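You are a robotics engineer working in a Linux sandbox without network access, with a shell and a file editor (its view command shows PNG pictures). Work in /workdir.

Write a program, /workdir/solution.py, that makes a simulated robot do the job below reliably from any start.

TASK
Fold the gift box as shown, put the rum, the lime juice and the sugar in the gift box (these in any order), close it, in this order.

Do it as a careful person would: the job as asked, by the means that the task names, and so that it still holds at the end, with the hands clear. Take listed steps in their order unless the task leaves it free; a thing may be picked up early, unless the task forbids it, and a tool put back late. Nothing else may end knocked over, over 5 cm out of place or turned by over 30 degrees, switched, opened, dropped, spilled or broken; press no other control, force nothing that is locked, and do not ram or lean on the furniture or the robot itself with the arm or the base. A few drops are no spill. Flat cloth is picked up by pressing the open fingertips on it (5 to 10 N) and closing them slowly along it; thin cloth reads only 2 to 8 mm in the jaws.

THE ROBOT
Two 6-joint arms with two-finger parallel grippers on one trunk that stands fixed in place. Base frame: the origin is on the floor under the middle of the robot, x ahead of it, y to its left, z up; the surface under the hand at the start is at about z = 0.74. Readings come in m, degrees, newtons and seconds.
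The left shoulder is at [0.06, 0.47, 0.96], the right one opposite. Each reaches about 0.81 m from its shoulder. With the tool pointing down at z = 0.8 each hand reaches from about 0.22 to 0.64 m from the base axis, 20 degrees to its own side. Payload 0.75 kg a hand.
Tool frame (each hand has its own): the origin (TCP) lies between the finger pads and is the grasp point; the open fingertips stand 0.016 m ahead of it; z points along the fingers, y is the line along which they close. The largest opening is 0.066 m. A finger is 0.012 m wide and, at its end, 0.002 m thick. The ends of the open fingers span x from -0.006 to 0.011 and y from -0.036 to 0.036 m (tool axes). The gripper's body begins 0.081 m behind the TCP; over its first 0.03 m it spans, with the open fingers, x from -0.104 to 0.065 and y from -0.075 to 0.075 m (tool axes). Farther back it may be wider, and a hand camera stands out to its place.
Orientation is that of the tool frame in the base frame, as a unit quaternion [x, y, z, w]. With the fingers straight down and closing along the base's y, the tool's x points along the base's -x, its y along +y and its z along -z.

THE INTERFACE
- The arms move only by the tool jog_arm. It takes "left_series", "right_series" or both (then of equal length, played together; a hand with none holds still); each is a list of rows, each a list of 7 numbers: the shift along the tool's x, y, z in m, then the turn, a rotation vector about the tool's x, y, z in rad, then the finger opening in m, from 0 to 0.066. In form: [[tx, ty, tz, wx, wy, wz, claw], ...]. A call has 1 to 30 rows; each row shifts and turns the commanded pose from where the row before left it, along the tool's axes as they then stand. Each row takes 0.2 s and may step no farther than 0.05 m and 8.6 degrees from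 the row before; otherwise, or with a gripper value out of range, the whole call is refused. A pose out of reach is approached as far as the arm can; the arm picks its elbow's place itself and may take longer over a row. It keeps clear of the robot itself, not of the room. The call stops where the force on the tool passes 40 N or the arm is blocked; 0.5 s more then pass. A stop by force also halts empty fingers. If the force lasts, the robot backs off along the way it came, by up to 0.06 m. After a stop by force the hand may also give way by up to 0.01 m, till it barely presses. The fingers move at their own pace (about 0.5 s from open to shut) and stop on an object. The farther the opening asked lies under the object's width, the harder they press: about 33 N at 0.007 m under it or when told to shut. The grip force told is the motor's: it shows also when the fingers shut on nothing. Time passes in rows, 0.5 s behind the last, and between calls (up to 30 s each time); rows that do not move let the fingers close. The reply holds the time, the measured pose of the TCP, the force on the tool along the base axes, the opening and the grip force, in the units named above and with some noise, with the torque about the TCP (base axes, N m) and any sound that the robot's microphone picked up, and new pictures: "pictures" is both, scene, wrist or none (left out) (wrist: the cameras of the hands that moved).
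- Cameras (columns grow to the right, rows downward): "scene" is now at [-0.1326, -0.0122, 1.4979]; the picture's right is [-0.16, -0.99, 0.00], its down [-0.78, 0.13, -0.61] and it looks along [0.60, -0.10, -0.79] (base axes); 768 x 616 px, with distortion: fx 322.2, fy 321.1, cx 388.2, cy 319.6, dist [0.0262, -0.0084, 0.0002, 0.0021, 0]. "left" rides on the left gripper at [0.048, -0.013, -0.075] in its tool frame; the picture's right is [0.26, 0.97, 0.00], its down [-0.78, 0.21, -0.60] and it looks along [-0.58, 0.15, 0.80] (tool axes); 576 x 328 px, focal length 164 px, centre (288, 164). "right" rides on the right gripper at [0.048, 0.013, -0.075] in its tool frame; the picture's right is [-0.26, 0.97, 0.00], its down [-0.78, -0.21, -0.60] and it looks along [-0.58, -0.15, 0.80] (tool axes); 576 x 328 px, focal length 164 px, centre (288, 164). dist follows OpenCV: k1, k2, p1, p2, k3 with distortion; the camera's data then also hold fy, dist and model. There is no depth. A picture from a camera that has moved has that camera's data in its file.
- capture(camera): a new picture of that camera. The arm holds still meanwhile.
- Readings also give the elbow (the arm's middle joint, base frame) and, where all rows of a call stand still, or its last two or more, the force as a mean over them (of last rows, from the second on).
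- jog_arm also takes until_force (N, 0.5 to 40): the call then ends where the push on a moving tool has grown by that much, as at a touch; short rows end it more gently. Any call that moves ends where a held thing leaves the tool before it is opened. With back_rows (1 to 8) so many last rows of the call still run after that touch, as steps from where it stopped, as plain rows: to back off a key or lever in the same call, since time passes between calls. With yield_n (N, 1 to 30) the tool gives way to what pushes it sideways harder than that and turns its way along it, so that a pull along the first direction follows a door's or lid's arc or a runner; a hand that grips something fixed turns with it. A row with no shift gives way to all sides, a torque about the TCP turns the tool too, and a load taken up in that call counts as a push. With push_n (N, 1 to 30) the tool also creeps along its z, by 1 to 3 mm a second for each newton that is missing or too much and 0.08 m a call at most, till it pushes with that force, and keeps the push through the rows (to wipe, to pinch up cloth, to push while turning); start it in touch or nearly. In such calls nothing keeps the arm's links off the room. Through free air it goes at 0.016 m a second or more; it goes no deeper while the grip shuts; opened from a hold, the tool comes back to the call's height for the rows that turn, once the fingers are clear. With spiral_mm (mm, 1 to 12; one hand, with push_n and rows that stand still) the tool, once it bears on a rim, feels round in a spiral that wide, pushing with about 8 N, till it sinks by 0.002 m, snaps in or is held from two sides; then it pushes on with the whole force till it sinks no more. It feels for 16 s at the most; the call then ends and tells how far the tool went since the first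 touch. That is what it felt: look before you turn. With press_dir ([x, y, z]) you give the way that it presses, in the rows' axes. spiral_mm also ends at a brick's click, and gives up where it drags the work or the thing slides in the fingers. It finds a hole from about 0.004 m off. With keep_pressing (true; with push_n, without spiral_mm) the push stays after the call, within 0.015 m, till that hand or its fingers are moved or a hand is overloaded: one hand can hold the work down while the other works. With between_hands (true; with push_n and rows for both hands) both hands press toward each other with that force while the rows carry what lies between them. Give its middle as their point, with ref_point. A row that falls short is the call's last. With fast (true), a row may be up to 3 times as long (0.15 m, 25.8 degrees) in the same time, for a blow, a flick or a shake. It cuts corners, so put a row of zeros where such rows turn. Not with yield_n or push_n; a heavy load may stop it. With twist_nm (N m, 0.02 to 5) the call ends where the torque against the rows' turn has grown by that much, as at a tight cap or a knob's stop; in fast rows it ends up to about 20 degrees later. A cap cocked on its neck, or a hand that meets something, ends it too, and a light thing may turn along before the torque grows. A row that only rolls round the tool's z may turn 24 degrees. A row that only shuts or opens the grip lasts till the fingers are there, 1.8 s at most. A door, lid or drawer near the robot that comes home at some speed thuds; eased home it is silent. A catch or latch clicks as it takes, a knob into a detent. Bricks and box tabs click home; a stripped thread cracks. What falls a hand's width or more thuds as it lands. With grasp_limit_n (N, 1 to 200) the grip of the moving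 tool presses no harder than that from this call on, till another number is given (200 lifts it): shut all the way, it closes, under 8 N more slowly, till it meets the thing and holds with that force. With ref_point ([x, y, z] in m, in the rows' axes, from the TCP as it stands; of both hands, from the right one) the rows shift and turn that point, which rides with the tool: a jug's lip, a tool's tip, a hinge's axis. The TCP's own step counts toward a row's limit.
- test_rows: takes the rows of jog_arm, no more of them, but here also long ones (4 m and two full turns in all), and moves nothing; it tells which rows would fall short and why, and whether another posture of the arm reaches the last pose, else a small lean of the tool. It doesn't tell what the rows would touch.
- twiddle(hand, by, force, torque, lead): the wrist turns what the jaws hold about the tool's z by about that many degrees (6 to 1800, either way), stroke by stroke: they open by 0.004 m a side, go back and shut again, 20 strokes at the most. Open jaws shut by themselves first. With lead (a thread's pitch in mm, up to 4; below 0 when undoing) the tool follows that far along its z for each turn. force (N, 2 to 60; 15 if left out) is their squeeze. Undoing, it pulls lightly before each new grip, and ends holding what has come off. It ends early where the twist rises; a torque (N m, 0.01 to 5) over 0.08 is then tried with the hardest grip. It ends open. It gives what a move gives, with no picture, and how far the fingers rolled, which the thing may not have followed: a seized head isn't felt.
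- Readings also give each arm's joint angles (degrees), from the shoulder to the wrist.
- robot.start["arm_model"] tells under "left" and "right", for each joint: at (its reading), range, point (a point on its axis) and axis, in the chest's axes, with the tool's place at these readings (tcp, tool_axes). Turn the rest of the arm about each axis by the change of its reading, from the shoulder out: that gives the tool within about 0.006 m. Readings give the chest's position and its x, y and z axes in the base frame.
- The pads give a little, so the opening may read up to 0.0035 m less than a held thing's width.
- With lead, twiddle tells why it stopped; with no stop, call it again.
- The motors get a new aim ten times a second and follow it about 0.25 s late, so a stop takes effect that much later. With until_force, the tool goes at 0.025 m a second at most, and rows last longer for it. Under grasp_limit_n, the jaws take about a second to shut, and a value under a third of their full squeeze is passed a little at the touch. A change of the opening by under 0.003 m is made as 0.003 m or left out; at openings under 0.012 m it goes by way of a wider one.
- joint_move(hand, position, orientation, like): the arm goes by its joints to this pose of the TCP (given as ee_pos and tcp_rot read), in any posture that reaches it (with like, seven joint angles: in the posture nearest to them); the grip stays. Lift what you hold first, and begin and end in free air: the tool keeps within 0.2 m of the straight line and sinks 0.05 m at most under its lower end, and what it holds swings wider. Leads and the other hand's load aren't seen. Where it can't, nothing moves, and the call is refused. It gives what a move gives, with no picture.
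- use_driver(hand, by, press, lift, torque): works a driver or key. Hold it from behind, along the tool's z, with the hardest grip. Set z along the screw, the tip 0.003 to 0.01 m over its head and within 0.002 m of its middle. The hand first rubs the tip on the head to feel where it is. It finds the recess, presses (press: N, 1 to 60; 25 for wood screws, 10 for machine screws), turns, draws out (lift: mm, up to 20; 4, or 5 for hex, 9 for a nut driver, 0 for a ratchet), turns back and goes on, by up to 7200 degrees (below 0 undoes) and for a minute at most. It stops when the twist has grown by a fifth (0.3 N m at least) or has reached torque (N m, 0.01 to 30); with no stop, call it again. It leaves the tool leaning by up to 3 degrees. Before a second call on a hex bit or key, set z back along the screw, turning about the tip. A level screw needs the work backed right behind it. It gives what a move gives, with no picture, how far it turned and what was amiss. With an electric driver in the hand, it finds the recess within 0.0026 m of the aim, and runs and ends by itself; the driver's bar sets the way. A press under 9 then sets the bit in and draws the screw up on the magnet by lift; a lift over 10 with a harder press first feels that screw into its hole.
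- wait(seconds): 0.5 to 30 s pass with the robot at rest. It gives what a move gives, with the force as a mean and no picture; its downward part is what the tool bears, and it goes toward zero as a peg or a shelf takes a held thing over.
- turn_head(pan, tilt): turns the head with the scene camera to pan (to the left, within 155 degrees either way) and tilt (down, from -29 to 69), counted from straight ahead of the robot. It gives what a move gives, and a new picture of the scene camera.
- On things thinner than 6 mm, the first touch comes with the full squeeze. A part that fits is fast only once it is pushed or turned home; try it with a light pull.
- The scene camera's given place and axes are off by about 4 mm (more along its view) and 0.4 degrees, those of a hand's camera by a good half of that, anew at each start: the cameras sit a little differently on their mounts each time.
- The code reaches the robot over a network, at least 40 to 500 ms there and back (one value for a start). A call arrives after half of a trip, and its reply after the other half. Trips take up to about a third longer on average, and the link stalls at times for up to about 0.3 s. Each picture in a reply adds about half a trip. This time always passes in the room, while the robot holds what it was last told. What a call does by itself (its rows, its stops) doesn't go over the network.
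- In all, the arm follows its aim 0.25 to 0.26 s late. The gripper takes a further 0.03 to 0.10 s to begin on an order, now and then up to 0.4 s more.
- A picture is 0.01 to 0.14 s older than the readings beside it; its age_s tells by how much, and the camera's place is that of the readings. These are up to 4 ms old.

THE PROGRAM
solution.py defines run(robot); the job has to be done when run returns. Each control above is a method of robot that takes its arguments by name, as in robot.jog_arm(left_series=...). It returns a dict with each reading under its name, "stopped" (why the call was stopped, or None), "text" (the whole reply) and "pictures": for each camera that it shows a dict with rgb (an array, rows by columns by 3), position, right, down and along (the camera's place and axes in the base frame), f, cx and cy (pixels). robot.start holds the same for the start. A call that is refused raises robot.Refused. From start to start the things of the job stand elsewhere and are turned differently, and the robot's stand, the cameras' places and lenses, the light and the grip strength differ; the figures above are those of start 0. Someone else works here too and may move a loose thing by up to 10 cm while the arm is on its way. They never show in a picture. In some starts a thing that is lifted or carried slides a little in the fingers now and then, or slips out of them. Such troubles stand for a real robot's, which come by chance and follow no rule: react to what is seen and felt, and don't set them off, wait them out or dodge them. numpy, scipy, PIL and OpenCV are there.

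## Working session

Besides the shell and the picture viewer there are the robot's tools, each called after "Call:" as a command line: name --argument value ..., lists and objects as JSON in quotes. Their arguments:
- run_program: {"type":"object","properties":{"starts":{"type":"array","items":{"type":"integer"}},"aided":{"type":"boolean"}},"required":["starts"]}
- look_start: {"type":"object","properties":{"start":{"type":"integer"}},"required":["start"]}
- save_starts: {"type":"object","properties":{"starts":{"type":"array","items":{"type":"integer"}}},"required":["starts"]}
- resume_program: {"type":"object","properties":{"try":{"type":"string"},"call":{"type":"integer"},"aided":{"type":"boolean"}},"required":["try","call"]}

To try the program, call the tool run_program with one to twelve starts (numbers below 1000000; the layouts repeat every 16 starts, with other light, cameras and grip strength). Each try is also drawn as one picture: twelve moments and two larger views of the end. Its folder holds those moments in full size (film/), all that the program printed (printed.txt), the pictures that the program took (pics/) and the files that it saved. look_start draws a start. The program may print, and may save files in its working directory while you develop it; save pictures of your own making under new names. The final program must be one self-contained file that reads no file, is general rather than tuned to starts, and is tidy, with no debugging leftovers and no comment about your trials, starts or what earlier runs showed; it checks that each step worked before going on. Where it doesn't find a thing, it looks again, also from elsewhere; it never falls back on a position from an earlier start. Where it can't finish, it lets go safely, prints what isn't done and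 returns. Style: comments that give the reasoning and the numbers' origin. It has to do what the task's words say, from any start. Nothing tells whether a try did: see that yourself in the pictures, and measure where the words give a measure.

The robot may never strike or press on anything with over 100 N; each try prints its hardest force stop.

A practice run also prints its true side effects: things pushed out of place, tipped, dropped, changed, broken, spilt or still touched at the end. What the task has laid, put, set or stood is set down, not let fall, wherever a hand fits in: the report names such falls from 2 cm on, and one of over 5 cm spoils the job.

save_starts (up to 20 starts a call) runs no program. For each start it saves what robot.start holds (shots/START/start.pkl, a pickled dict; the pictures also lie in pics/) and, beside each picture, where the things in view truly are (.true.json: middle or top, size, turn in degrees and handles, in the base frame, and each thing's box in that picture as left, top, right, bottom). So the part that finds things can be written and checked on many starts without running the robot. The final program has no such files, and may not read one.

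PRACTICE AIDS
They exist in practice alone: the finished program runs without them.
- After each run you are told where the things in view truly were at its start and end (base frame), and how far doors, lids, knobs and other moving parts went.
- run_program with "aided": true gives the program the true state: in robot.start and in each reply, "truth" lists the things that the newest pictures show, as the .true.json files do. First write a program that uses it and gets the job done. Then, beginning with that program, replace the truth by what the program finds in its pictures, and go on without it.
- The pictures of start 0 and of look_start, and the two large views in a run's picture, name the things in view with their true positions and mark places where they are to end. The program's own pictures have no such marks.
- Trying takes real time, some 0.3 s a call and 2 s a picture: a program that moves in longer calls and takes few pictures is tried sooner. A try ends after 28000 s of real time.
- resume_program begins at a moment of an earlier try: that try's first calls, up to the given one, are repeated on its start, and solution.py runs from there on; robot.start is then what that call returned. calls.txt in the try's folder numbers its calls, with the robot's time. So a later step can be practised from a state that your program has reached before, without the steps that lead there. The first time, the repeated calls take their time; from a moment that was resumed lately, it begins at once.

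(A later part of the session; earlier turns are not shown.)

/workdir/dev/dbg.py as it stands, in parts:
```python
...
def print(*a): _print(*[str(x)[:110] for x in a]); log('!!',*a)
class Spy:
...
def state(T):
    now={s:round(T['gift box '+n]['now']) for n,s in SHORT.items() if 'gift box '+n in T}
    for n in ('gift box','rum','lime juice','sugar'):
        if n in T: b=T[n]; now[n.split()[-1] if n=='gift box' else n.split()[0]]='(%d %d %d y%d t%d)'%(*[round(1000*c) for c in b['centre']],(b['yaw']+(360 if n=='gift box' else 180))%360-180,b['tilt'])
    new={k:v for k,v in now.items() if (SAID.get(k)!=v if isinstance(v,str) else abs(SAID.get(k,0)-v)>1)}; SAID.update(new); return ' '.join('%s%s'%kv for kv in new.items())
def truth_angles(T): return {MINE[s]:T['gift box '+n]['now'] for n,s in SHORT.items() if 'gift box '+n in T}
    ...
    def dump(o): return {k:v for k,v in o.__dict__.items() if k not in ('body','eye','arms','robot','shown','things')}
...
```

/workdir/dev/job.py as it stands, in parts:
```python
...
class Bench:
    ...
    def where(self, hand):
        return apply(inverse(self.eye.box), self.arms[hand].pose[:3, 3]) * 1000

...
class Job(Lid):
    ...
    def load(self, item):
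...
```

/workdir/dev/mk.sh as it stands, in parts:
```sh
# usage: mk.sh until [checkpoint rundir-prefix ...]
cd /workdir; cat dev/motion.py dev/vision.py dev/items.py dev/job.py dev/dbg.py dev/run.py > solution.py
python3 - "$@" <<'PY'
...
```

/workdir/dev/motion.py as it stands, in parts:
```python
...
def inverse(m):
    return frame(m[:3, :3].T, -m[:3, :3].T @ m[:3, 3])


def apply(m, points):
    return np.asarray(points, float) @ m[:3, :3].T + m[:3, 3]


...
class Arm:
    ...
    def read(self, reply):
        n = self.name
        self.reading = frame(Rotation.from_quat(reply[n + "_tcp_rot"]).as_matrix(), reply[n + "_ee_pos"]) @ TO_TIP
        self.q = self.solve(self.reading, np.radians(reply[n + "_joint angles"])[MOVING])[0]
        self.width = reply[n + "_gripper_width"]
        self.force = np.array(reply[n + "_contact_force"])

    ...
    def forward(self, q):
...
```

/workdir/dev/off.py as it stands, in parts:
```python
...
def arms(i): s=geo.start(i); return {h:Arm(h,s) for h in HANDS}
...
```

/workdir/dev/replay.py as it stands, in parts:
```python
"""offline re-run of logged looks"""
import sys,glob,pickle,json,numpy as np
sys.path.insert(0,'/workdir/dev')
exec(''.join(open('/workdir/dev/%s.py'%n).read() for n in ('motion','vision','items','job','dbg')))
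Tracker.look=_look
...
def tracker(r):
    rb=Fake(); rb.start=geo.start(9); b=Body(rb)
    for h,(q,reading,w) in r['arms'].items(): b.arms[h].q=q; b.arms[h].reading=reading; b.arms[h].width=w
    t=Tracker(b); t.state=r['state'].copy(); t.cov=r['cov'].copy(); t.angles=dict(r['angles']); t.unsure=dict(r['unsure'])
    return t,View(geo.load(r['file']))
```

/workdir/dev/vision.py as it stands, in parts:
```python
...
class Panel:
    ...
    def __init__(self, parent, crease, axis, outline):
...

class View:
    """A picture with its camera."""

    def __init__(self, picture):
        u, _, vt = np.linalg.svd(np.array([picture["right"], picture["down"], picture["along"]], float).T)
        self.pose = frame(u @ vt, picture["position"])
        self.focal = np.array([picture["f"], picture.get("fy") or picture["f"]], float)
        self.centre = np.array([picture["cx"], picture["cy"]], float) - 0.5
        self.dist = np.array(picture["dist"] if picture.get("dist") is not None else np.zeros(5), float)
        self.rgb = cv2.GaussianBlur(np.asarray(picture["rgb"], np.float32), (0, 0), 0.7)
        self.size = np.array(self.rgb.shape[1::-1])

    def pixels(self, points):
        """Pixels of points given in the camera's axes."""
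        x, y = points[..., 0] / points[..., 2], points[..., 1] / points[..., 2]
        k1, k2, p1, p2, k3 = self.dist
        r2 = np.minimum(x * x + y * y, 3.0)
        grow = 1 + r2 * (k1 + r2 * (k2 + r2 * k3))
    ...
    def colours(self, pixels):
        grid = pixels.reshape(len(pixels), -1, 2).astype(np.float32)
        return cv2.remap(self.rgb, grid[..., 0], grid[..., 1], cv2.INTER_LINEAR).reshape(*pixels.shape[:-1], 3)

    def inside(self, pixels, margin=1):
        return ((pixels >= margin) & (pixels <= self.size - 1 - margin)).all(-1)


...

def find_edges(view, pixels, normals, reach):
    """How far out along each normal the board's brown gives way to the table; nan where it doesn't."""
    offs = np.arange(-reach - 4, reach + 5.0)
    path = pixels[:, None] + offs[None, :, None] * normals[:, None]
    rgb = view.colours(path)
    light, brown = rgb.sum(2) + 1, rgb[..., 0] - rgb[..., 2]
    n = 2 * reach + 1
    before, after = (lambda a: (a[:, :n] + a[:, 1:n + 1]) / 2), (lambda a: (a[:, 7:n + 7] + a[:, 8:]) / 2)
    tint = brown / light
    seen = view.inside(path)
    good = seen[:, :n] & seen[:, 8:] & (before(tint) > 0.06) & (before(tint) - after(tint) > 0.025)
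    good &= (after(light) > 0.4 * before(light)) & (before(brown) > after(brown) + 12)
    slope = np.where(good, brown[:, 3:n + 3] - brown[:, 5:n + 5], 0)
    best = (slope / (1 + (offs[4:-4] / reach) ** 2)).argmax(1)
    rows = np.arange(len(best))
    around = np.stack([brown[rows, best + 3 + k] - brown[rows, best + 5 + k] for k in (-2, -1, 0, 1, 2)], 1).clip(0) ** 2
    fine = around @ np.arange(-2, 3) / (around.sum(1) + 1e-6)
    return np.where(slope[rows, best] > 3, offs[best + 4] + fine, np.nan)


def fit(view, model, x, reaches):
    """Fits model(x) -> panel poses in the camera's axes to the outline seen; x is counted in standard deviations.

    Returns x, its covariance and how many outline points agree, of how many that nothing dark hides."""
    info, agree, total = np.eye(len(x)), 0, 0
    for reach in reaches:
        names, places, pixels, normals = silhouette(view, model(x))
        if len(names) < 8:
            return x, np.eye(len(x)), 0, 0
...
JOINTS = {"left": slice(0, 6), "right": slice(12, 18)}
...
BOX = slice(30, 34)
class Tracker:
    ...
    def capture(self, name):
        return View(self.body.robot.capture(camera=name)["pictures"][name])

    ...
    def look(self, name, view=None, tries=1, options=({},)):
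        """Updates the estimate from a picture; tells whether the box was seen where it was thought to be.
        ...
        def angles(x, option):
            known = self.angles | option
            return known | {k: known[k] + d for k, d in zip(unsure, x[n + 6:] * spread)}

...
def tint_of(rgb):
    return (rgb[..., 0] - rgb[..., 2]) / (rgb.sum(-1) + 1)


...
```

View /tmp/a.png

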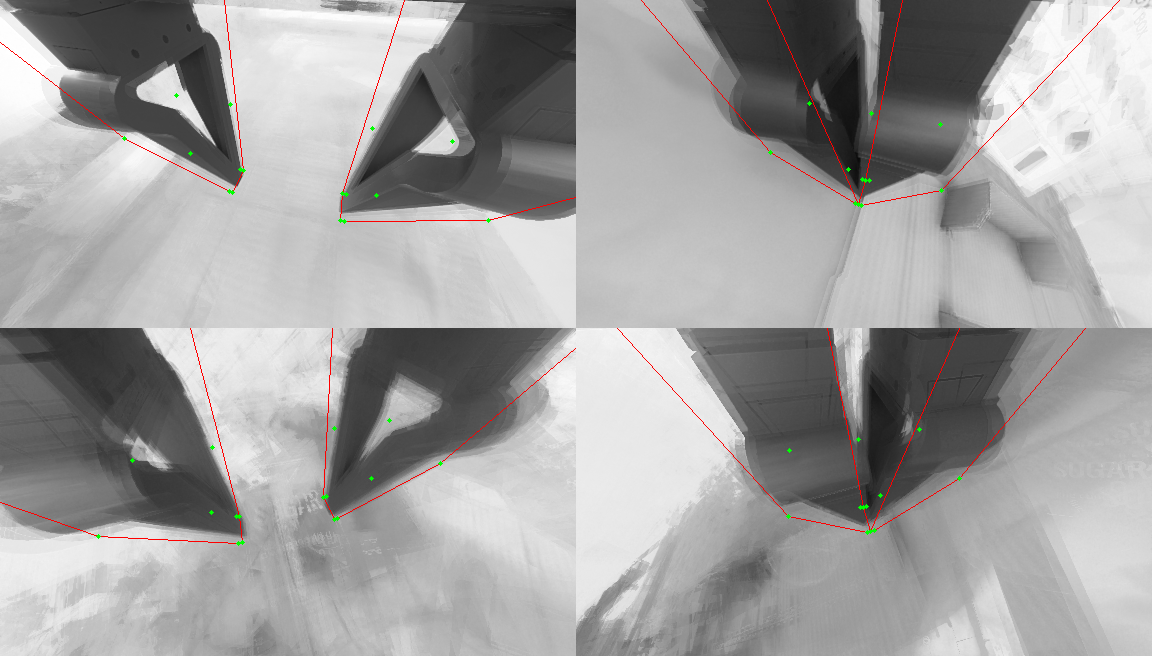

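```bash
cd /workdir; cp dev/vision.py dev/vision_v090.py; python3 - <<'EOF'
p='dev/vision.py'; s=open(p).read()
s=s.replace('''    def __init__(self, picture):
        u, _, vt''','''    def __init__(self, picture, arm=None):
        u, _, vt''')
s=s.replace('''        self.size = np.array(self.rgb.shape[1::-1])
''','''        self.size = np.array(self.rgb.shape[1::-1])
        self.clear = np.ones(self.rgb.shape[:2], np.uint8)
        for side in (1, -1) if arm else ():
            corners = apply(inverse(self.pose) @ arm.reading, (FINGER + [0, arm.width / 2, 0]) * [1, side, 1])
            corners = corners[:, :2] / corners[:, 2:].clip(0.003) * self.focal + self.centre
            cv2.fillConvexPoly(self.clear, cv2.convexHull(corners.astype(np.int32)), 0)
''')
s=s.replace('''        return ((pixels >= margin) & (pixels <= self.size - 1 - margin)).all(-1)
''','''        """Whether these pixels are in the picture and not hidden by the hand's own fingers."""
        cells = np.clip(np.nan_to_num(pixels), 0, self.size - 1).astype(int)
        return ((pixels >= margin) & (pixels <= self.size - 1 - margin)).all(-1) & (self.clear[cells[..., 1], cells[..., 0]] > 0)
''')
s=s.replace('''class View:
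''','''FINGER = np.array([(x, y, z) for xs, ys, z in (((-6, 11), (0, 2), 0), ((-14, 20), (0, 32), -52), ((-22, 22), (-4, 30), -97))
                   for x in xs for y in ys]) / 1000


class View:
''')
s=s.replace('return View(self.body.robot.capture(camera=name)["pictures"][name])','return View(self.body.robot.capture(camera=name)["pictures"][name], self.body.arms.get(name))')
old=s[s.index('def find_edges('):s.index('def fit(view')]
new='''def find_edges(view, pixels, normals, reach):
    """How far out along each normal the board gives way to its background; nan where it doesn't."""
    offs = np.arange(-reach - 6, reach + 7.0)
    path = pixels[:, None] + offs[None, :, None] * normals[:, None]
    rgb, seen = view.colours(path), view.inside(path)
    at = lambda values, shift: values[:, 6 + shift:len(offs) - 6 + shift]
    before, after = (at(rgb, -4) + at(rgb, -3)) / 2, (at(rgb, 3) + at(rgb, 4)) / 2
    seen = at(seen, -4) & at(seen, 4) & (after.sum(2) > DARK * before.sum(2))
    step = np.roll(rgb, 1, 1) - np.roll(rgb, -1, 1)
    brown = seen & (tint_of(before) > 0.06) & (tint_of(before) - tint_of(after) > 0.025) & ((before - after) @ [1, 0, -1] > 12)
    rows, found = np.arange(len(pixels)), np.full(len(pixels), np.nan)
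    tests = [(brown, step @ [1, 0, -1], 3)]
    if reach <= ANY:
        # Board in bright light is bleached, and the floor is as brown as the board: there any sharp step counts.
        board = seen & ((tint_of(before) > 0.06) | (before.max(2) > 245)) & (np.linalg.norm(before - after, axis=2) > 12)
        tests.insert(0, (board, np.linalg.norm(step, axis=2), SHARP))
    for good, slope, least in tests:
        best = (good * at(slope, 0) / (1 + (offs[6:-6] / reach) ** 2)).argmax(1)
        around = slope[rows[:, None], best[:, None] + np.arange(4, 9)].clip(0) ** 2
        place = offs[best + 6] + around @ np.arange(-2, 3) / (around.sum(1) + 1e-6)
        found = np.where(good[rows, best] & (slope[rows, best + 6] > least), place, found)
    return found


DARK, ANY, SHARP = 0.4, 6, 8


'''
s=s.replace(old,new); open(p,'w').write(s)
p='dev/replay.py'; s=open(p).read()
s=s.replace("return t,View(geo.load(r['file']))","return t,(View(geo.load(r['file']),b.arms.get(r['name'])) if 'FINGER' in globals() else View(geo.load(r['file'])))")
s=s.replace("open('/workdir/dev/%s.py'%n).read() for n in ('motion','vision',","open('/workdir/dev/%s.py'%n).read() for n in ('motion',os.environ.get('VISION','vision'),").replace("import sys,glob","import os,sys,glob")
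open(p,'w').write(s)
EOF
cat > dev/bench.py <<'EOF'
"""replays logged wrist looks, plain and with a disturbed prior"""
import sys; sys.path.insert(0,'/workdir/dev')
import replay
from replay import *
from builtins import print
cv2.setNumThreads(1)
exec(sys.argv[2] if len(sys.argv)>2 else '',replay.__dict__)
A=[r for r in pickle.load(open(sys.argv[1],'rb')) if r['name']!='scene' and len(r['options'])<6 and (r['run'][:3]!='092' or r['n']<30)]
rng=np.random.default_rng(0); good=[];ratio=[];dev=[];ang=[];bad=[]
for r in A:
    res=[]
    for k in range(2):
        t,v=tracker(r)
        if k: t.state[BOX]+=np.r_[rng.normal(size=2)*0.004,0,rng.normal()*0.015]
        ok=t.look(r['name'],v,r['tries'],r['options']); res.append((ok,apply(inverse(t.box)@t.body.arms[r['name']].forward(t.body.arms[r['name']].q+t.state[JOINTS[r['name']]])[0],[0,0,0.06])))
        if not k:
            good.append(ok); ratio.append(t.last[1]/(t.last[2]+1e-9)); T=truth_angles(r['T'])
            ang+=[abs(t.angles[n]-T[n]) for n in T if t.unsure.get(n) and abs(t.angles[n]-r['angles'][n])>0.3]
            if not ok: bad.append('%s:%d(%d/%d)'%(r['run'][9:],r['n'],*t.last[1:3]))
    if res[0][0] and res[1][0]: dev.append(1000*np.linalg.norm(res[0][1]-res[1][1]))
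dev,ang=np.array(dev),np.array(ang)
print(len(A),'bad',len(bad),'ratio %.2f'%np.mean(ratio),'dev mean %.2f >2mm %d >4mm %d of %d'%(dev.mean(),(dev>2).sum(),(dev>4).sum(),len(dev)),'angle mean %.2f >6: %d of %d'%(ang.mean(),(ang>6).sum(),len(ang))); print(' '.join(bad))
EOF
export OMP_NUM_THREADS=1 OPENBLAS_NUM_THREADS=1; time ( (VISION=vision_v090 python3 dev/bench.py /tmp/looks090.pkl > /tmp/b0) & python3 dev/bench.py /tmp/looks090.pkl > /tmp/b1; wait ); cat /tmp/b0 /tmp/b1
```

```text
378 bad 14 ratio 0.78 dev mean 2.11 >2mm 127 >4mm 67 of 363 angle mean 2.02 >6: 13 of 376
1:254(44/110) 2:7(77/238) 2:9(49/279) 2:15(91/251) 2:124(24/60) 2:149(31/95) 2:238(48/147) 3:543(28/117) 3:557(28/86) 3:649(36/107) 3:666(38/105) 6:233(58/155) 7:580(40/100) 7:606(34/106)
378 bad 4 ratio 0.89 dev mean 2.25 >2mm 133 >4mm 73 of 371 angle mean 2.60 >6: 13 of 372
2:9(97/266) 4:678(39/42) 7:580(35/76) 8:557(38/44)
real	4m59.872s
user	7m23.447s
sys	0m0.992s
```

```bash
cd /workdir; cat > dev/bench.py <<'EOF'
"""replays logged wrist looks"""
import sys; sys.path.insert(0,'/workdir/dev')
import replay
from replay import *
from builtins import print
cv2.setNumThreads(1)
exec(sys.argv[3] if len(sys.argv)>3 else '',replay.__dict__)
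A=[r for r in pickle.load(open(sys.argv[1],'rb')) if r['name']!='scene' and len(r['options'])<6 and r['run'][:3]!='092' and r['n']>30]
out={}
for r in A:
    t,v=tracker(r); ok=t.look(r['name'],v,r['tries'],r['options']); T=truth_angles(r['T']); a=t.body.arms[r['name']]
    out[r['run'],r['n']]=(ok,t.last[1:3],{n:(t.angles[n]-T[n],r['angles'][n]-T[n]) for n in T if t.unsure.get(n)},apply(inverse(t.box)@a.forward(a.q+t.state[JOINTS[r['name']]])[0],[0,0,0.06])*1000)
pickle.dump(out,open(sys.argv[2],'wb'))
EOF
cat > /tmp/cmp.py <<'EOF'
import pickle,sys,numpy as np
B=[pickle.load(open(f,'rb')) for f in sys.argv[1:]]
keys=[k for k in B[0] if not (k[0].endswith('t2') and 200<k[1]<340)]
for f,b in zip(sys.argv[1:],B):
    d=np.array([np.linalg.norm(b[k][3]-B[0][k][3]) for k in keys if b[k][0] and B[0][k][0]])
    print(f,'bad',sum(not b[k][0] for k in keys),'ratio %.2f'%np.mean([b[k][1][0]/(b[k][1][1]+1e-9) for k in keys]),'moved >2mm %d >4mm %d of %d'%((d>2).sum(),(d>4).sum(),len(d)),end=' | ')
    for n in ('near side','far side','near front ear','far front ear','near back ear','far back ear','lid','far wing','near wing','flap','back wall'):
        e=[abs(b[k][2][n][0]) for k in keys if n in b[k][2] and n in B[0][k][2]]
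        if e: print(''.join(w[0] for w in n.split()),'%.1f'%np.mean(e),end=' ')
    print()
b=B[1]
print([(k[0][9:],k[1],n,round(B[0][k][2][n][0]),round(b[k][2][n][0])) for k in keys for n in b[k][2] if n in B[0][k][2] and abs(b[k][2][n][0])>abs(B[0][k][2][n][0])+3])
print([(k[0][9:],k[1],(b[k][3]-B[0][k][3]).round().tolist()) for k in keys if b[k][0] and B[0][k][0] and np.linalg.norm(b[k][3]-B[0][k][3])>3.5])
EOF
export OMP_NUM_THREADS=1 OPENBLAS_NUM_THREADS=1; (VISION=vision_v090 python3 dev/bench.py /tmp/looks090.pkl /tmp/b0; python3 dev/bench.py /tmp/looks090.pkl /tmp/b2 "ANY=3") & (python3 dev/bench.py /tmp/looks090.pkl /tmp/b1; python3 dev/bench.py /tmp/looks090.pkl /tmp/b3 "ANY=0"); wait; python3 /tmp/cmp.py /tmp/b0 /tmp/b1 /tmp/b2 /tmp/b3
```

```text
/tmp/b0 bad 10 ratio 0.76 moved >2mm 0 >4mm 0 of 220 | ns 1.9 fs 10.3 nfe 1.6 ffe 3.8 nbe 0.8 fbe 1.7 l 1.5 fw 1.7 nw 1.0 f 2.0 bw 1.3 
/tmp/b1 bad 3 ratio 0.88 moved >2mm 6 >4mm 1 of 218 | ns 1.9 fs 10.3 nfe 1.7 ffe 3.3 nbe 0.8 fbe 1.7 l 1.5 fw 1.7 nw 1.0 f 2.0 bw 1.3 
/tmp/b2 bad 3 ratio 0.88 moved >2mm 6 >4mm 1 of 218 | ns 1.9 fs 10.3 nfe 1.7 ffe 3.3 nbe 0.8 fbe 1.7 l 1.5 fw 1.7 nw 1.0 f 2.0 bw 1.3 
/tmp/b3 bad 15 ratio 0.85 moved >2mm 2 >4mm 0 of 213 | ns 1.9 fs 10.3 nfe 1.7 ffe 3.2 nbe 0.8 fbe 1.7 l 1.5 fw 1.7 nw 1.0 f 2.0 bw 1.3 
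[]
[('7', 552, [-0.0, -5.0, 0.0])]
```

```bash
cd /workdir; grep -l "left the tool" runs/0[89]*/log.txt | while read f; do echo "$f: $(grep -n -e '^==' -e 'left the tool' -e 'left$' $f | grep -B1 'left the tool' | grep -v '^--' | cut -c1-60 | tr '\n' '|' | cut -c1-260)"; done | tail -14; echo; grep -h '^!!' runs/09[02]*/log.txt | grep -v -e 'stopped in row' -e close -e 'side' | sort | uniq -c; sed -n '/== 2 /,/isn.t under/p' runs/092_start13/log.txt | cut -c1-150 | tail -8;  sed -n '/isn.t under/,/end #/p' runs/092_start13/log.txt | cut -c1-150 | head -14
```

```text
runs/080_start0/log.txt: 44:== 3 fold the near side|63:      STOP 119 stopped in row 3 (left hand): the held thi|
runs/080_start5/log.txt: 56:== 3 fold the near side|76:      STOP 144 stopped in row 3 (left hand): the held thi|
runs/082_start9/log.txt: 1:== 7 fold the front wall|17:      STOP 298 stopped in row 3 (left hand): the held thi|22:      STOP 304 stopped in row 2 (left hand): the held thi|
runs/084_start9/log.txt: 1:== 7 fold the front wall|6:      STOP 292 stopped in row 2 (left hand): the held thin|9:      STOP 296 stopped in row 3 (left hand): the held thin|12:      STOP 300 stopped in row 2 (left hand): the held thi|15:      STOP 304 stopped in row 3 (left hand): th
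runs/086_start0/log.txt: 125:== 7 fold the front wall|132:      STOP 317 stopped in row 3 (left hand): the held th|135:      STOP 321 stopped in row 2 (left hand): the held th|
runs/086_start5/log.txt: 134:== 7 fold the front wall|142:      STOP 348 stopped in row 3 (left hand): the held th|145:      STOP 352 stopped in row 2 (left hand): the held th|162:      STOP 387 stopped in row 3 (left hand): the held th|
runs/087_start0/log.txt: 1:== 7 fold the front wall|6:      STOP 315 stopped in row 3 (left hand): the held thin|9:      STOP 319 stopped in row 3 (left hand): the held thin|
runs/090_start7/log.txt: 127:== 7 fold the front wall|134:      STOP 334 stopped in row 3 (left hand): the held th|
runs/090_start8/log.txt: 122:== 7 fold the front wall|129:      STOP 318 stopped in row 3 (left hand): the held th|
runs/092_start4/log.txt: 18:== 2 clear the table|95:      STOP 693 stopped in row 4 (left hand): the held thi|

      2 !! GAVE UP 5 tuck the front ears
      1 !! clear the table: the rum isn't under the hand
      1 !! put in the rum: the rum isn't under the hand
      6 !! tuck the front ears: the fingers missed the ear
      item sugar 0.85 [ 320. -465.] 163.0
      item lime juice 0.87 [ 501. -313.] 105.0
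      item lime juice 0.84 [ 500. -312.] 103.5
      width right 43.3
      item lime juice 0.83 [ 532. -440.] 103.5
      item rum 0.85 [382. 395.] 41.5
      item rum 0.42 [421. 466.] 30.0
!! clear the table: the rum isn't under the hand
!! clear the table: the rum isn't under the hand
   FAILED #79 t136 rum(435 423 751 y44 t0) lime(536 -437 750 y105 t0) sugar(322 -462 751 y163 t0)
   FAILED left #80 t136 
      look #89 scene 315 334 0.6 True err [2.4 0.3] 0.1 |  | est/true 
      item sugar 0.85 [ 320. -464.] 161.5
      item lime juice 0.83 [ 533. -440.] 103.5
      item rum 0.74 [439. 426.] 42.0
      item rum 0.47 [666. 147.] 101.5
      item rum 0.46 [705. 155.] -79.5
      item rum 0.48 [656. -40.] 170.5
      item rum 0.45 [694. -85.] 91.5
      item rum 0.86 [439. 424.] 43.5
      item rum 0.81 [439. 424.] 43.5
      width left 51.5
```

```bash
cd /workdir; grep -B9 -A8 "isn.t under" runs/090_start10/log.txt | cut -c1-150; for s in 3 4 6 7 8 10; do grep -h -e 'after pick' -e 'after set_down' runs/090_start$s/log.txt | sed -n 's/.*after \(pick\|set_down\) [a-z]* \([a-z]*\).* t[0-9]* /\1 /p' | tail -6 | sed 's/box([^)]*)//' | tr '\n' ' ' | cut -c1-330; echo; done
```

```text
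      item lime juice 0.77 [335.4 -71.7] -88.8
   end #764 t1404 
== 20 put in the rum
      item rum 0.68 [536. 478.] -112.0
      item rum 0.46 [761. 186.] 66.5
      item rum 0.40 [680. 165.] 175.0
      item rum 0.50 [317. -42.] -3.5
      item rum 0.42 [ 769. -196.] 105.0
      item rum 0.74 [536. 475.] -113.5
!! put in the rum: the rum isn't under the hand
   FAILED #774 t1427 rum(522 532 751 y-113 t0)
   FAILED left #775 t1427 
      look #785 scene 353 416 0.8 True err [-2.1 -4.3] 0.1 |  | est/true 
      item rum 0.46 [761. 186.] 66.5
      item rum 0.44 [526. 540.] 43.5
      item rum 0.50 [318. -42.] -5.0
      item rum 0.43 [ 769. -196.] 105.0
      item rum 0.46 [761. 186.] 66.5
pick sugar(323 -455 751 y-130 t0) set_down  sugar(420 -30 754 y89 t0) pick  set_down LID37  lime(333 -74 753 y-91 t0) sugar(418 -32 754 y90 t0) pick rum(436 471 751 y62 t0) set_down  rum(344 16 754 y-91 t0) lime(332 -71 753 y-92 t0) sugar(417 -29 754 y89 t0) 

pick lime(531 -511 750 y114 t0) set_down  lime(356 -61 753 y-88 t0) sugar(429 -22 754 y89 t0) pick rum(666 346 751 y132 t0) set_down rum(532 439 751 y131 t0) pick rum(531 440 751 y131 t0) set_down  rum(353 29 754 y-91 t0) lime(354 -57 753 y-88 t0) sugar(428 -18 754 y89 t0) 

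pick  set_down sugar(425 -24 754 y93 t0) pick lime(507 -471 750 y-164 t0) set_down  lime(338 -65 753 y-89 t0) sugar(424 -26 754 y93 t0) pick rum(443 463 751 y176 t0) set_down  rum(352 24 754 y-90 t0) lime(336 -63 753 y-90 t0) sugar(423 -24 754 y93 t0) 

pick lime(712 -380 750 y51 t0) set_down lime(533 -460 750 y53 t0) pick lime(534 -460 750 y53 t0) set_down  lime(338 -67 753 y-89 t0) sugar(415 -28 754 y-89 t0) pick rum(411 461 751 y17 t0) set_down rum(356 20 765 y-90 t27) sugar(416 -28 754 y-89 t0) 

pick sugar(348 -458 751 y-129 t0) set_down sugar(419 -23 754 y91 t0) pick lime(502 -479 750 y-151 t0) set_down  lime(342 -60 753 y-89 t0) sugar(419 -24 754 y91 t0) pick  set_down  rum(348 30 754 y-91 t0) lime(340 -55 753 y-90 t0) sugar(416 -20 754 y90 t0) 

pick sugar(323 -451 751 y179 t0) set_down sugar(417 -22 754 y89 t0) pick lime(534 -474 750 y27 t0) set_down nS89 LID35  lime(331 -68 753 y-89 t0) sugar(416 -24 754 y90 t0) pick rum(522 531 751 y-113 t0) set_down  rum(343 23 754 y-89 t0) lime(330 -65 753 y-89 t0) sugar(415 -21 754 y90 t0) 
```

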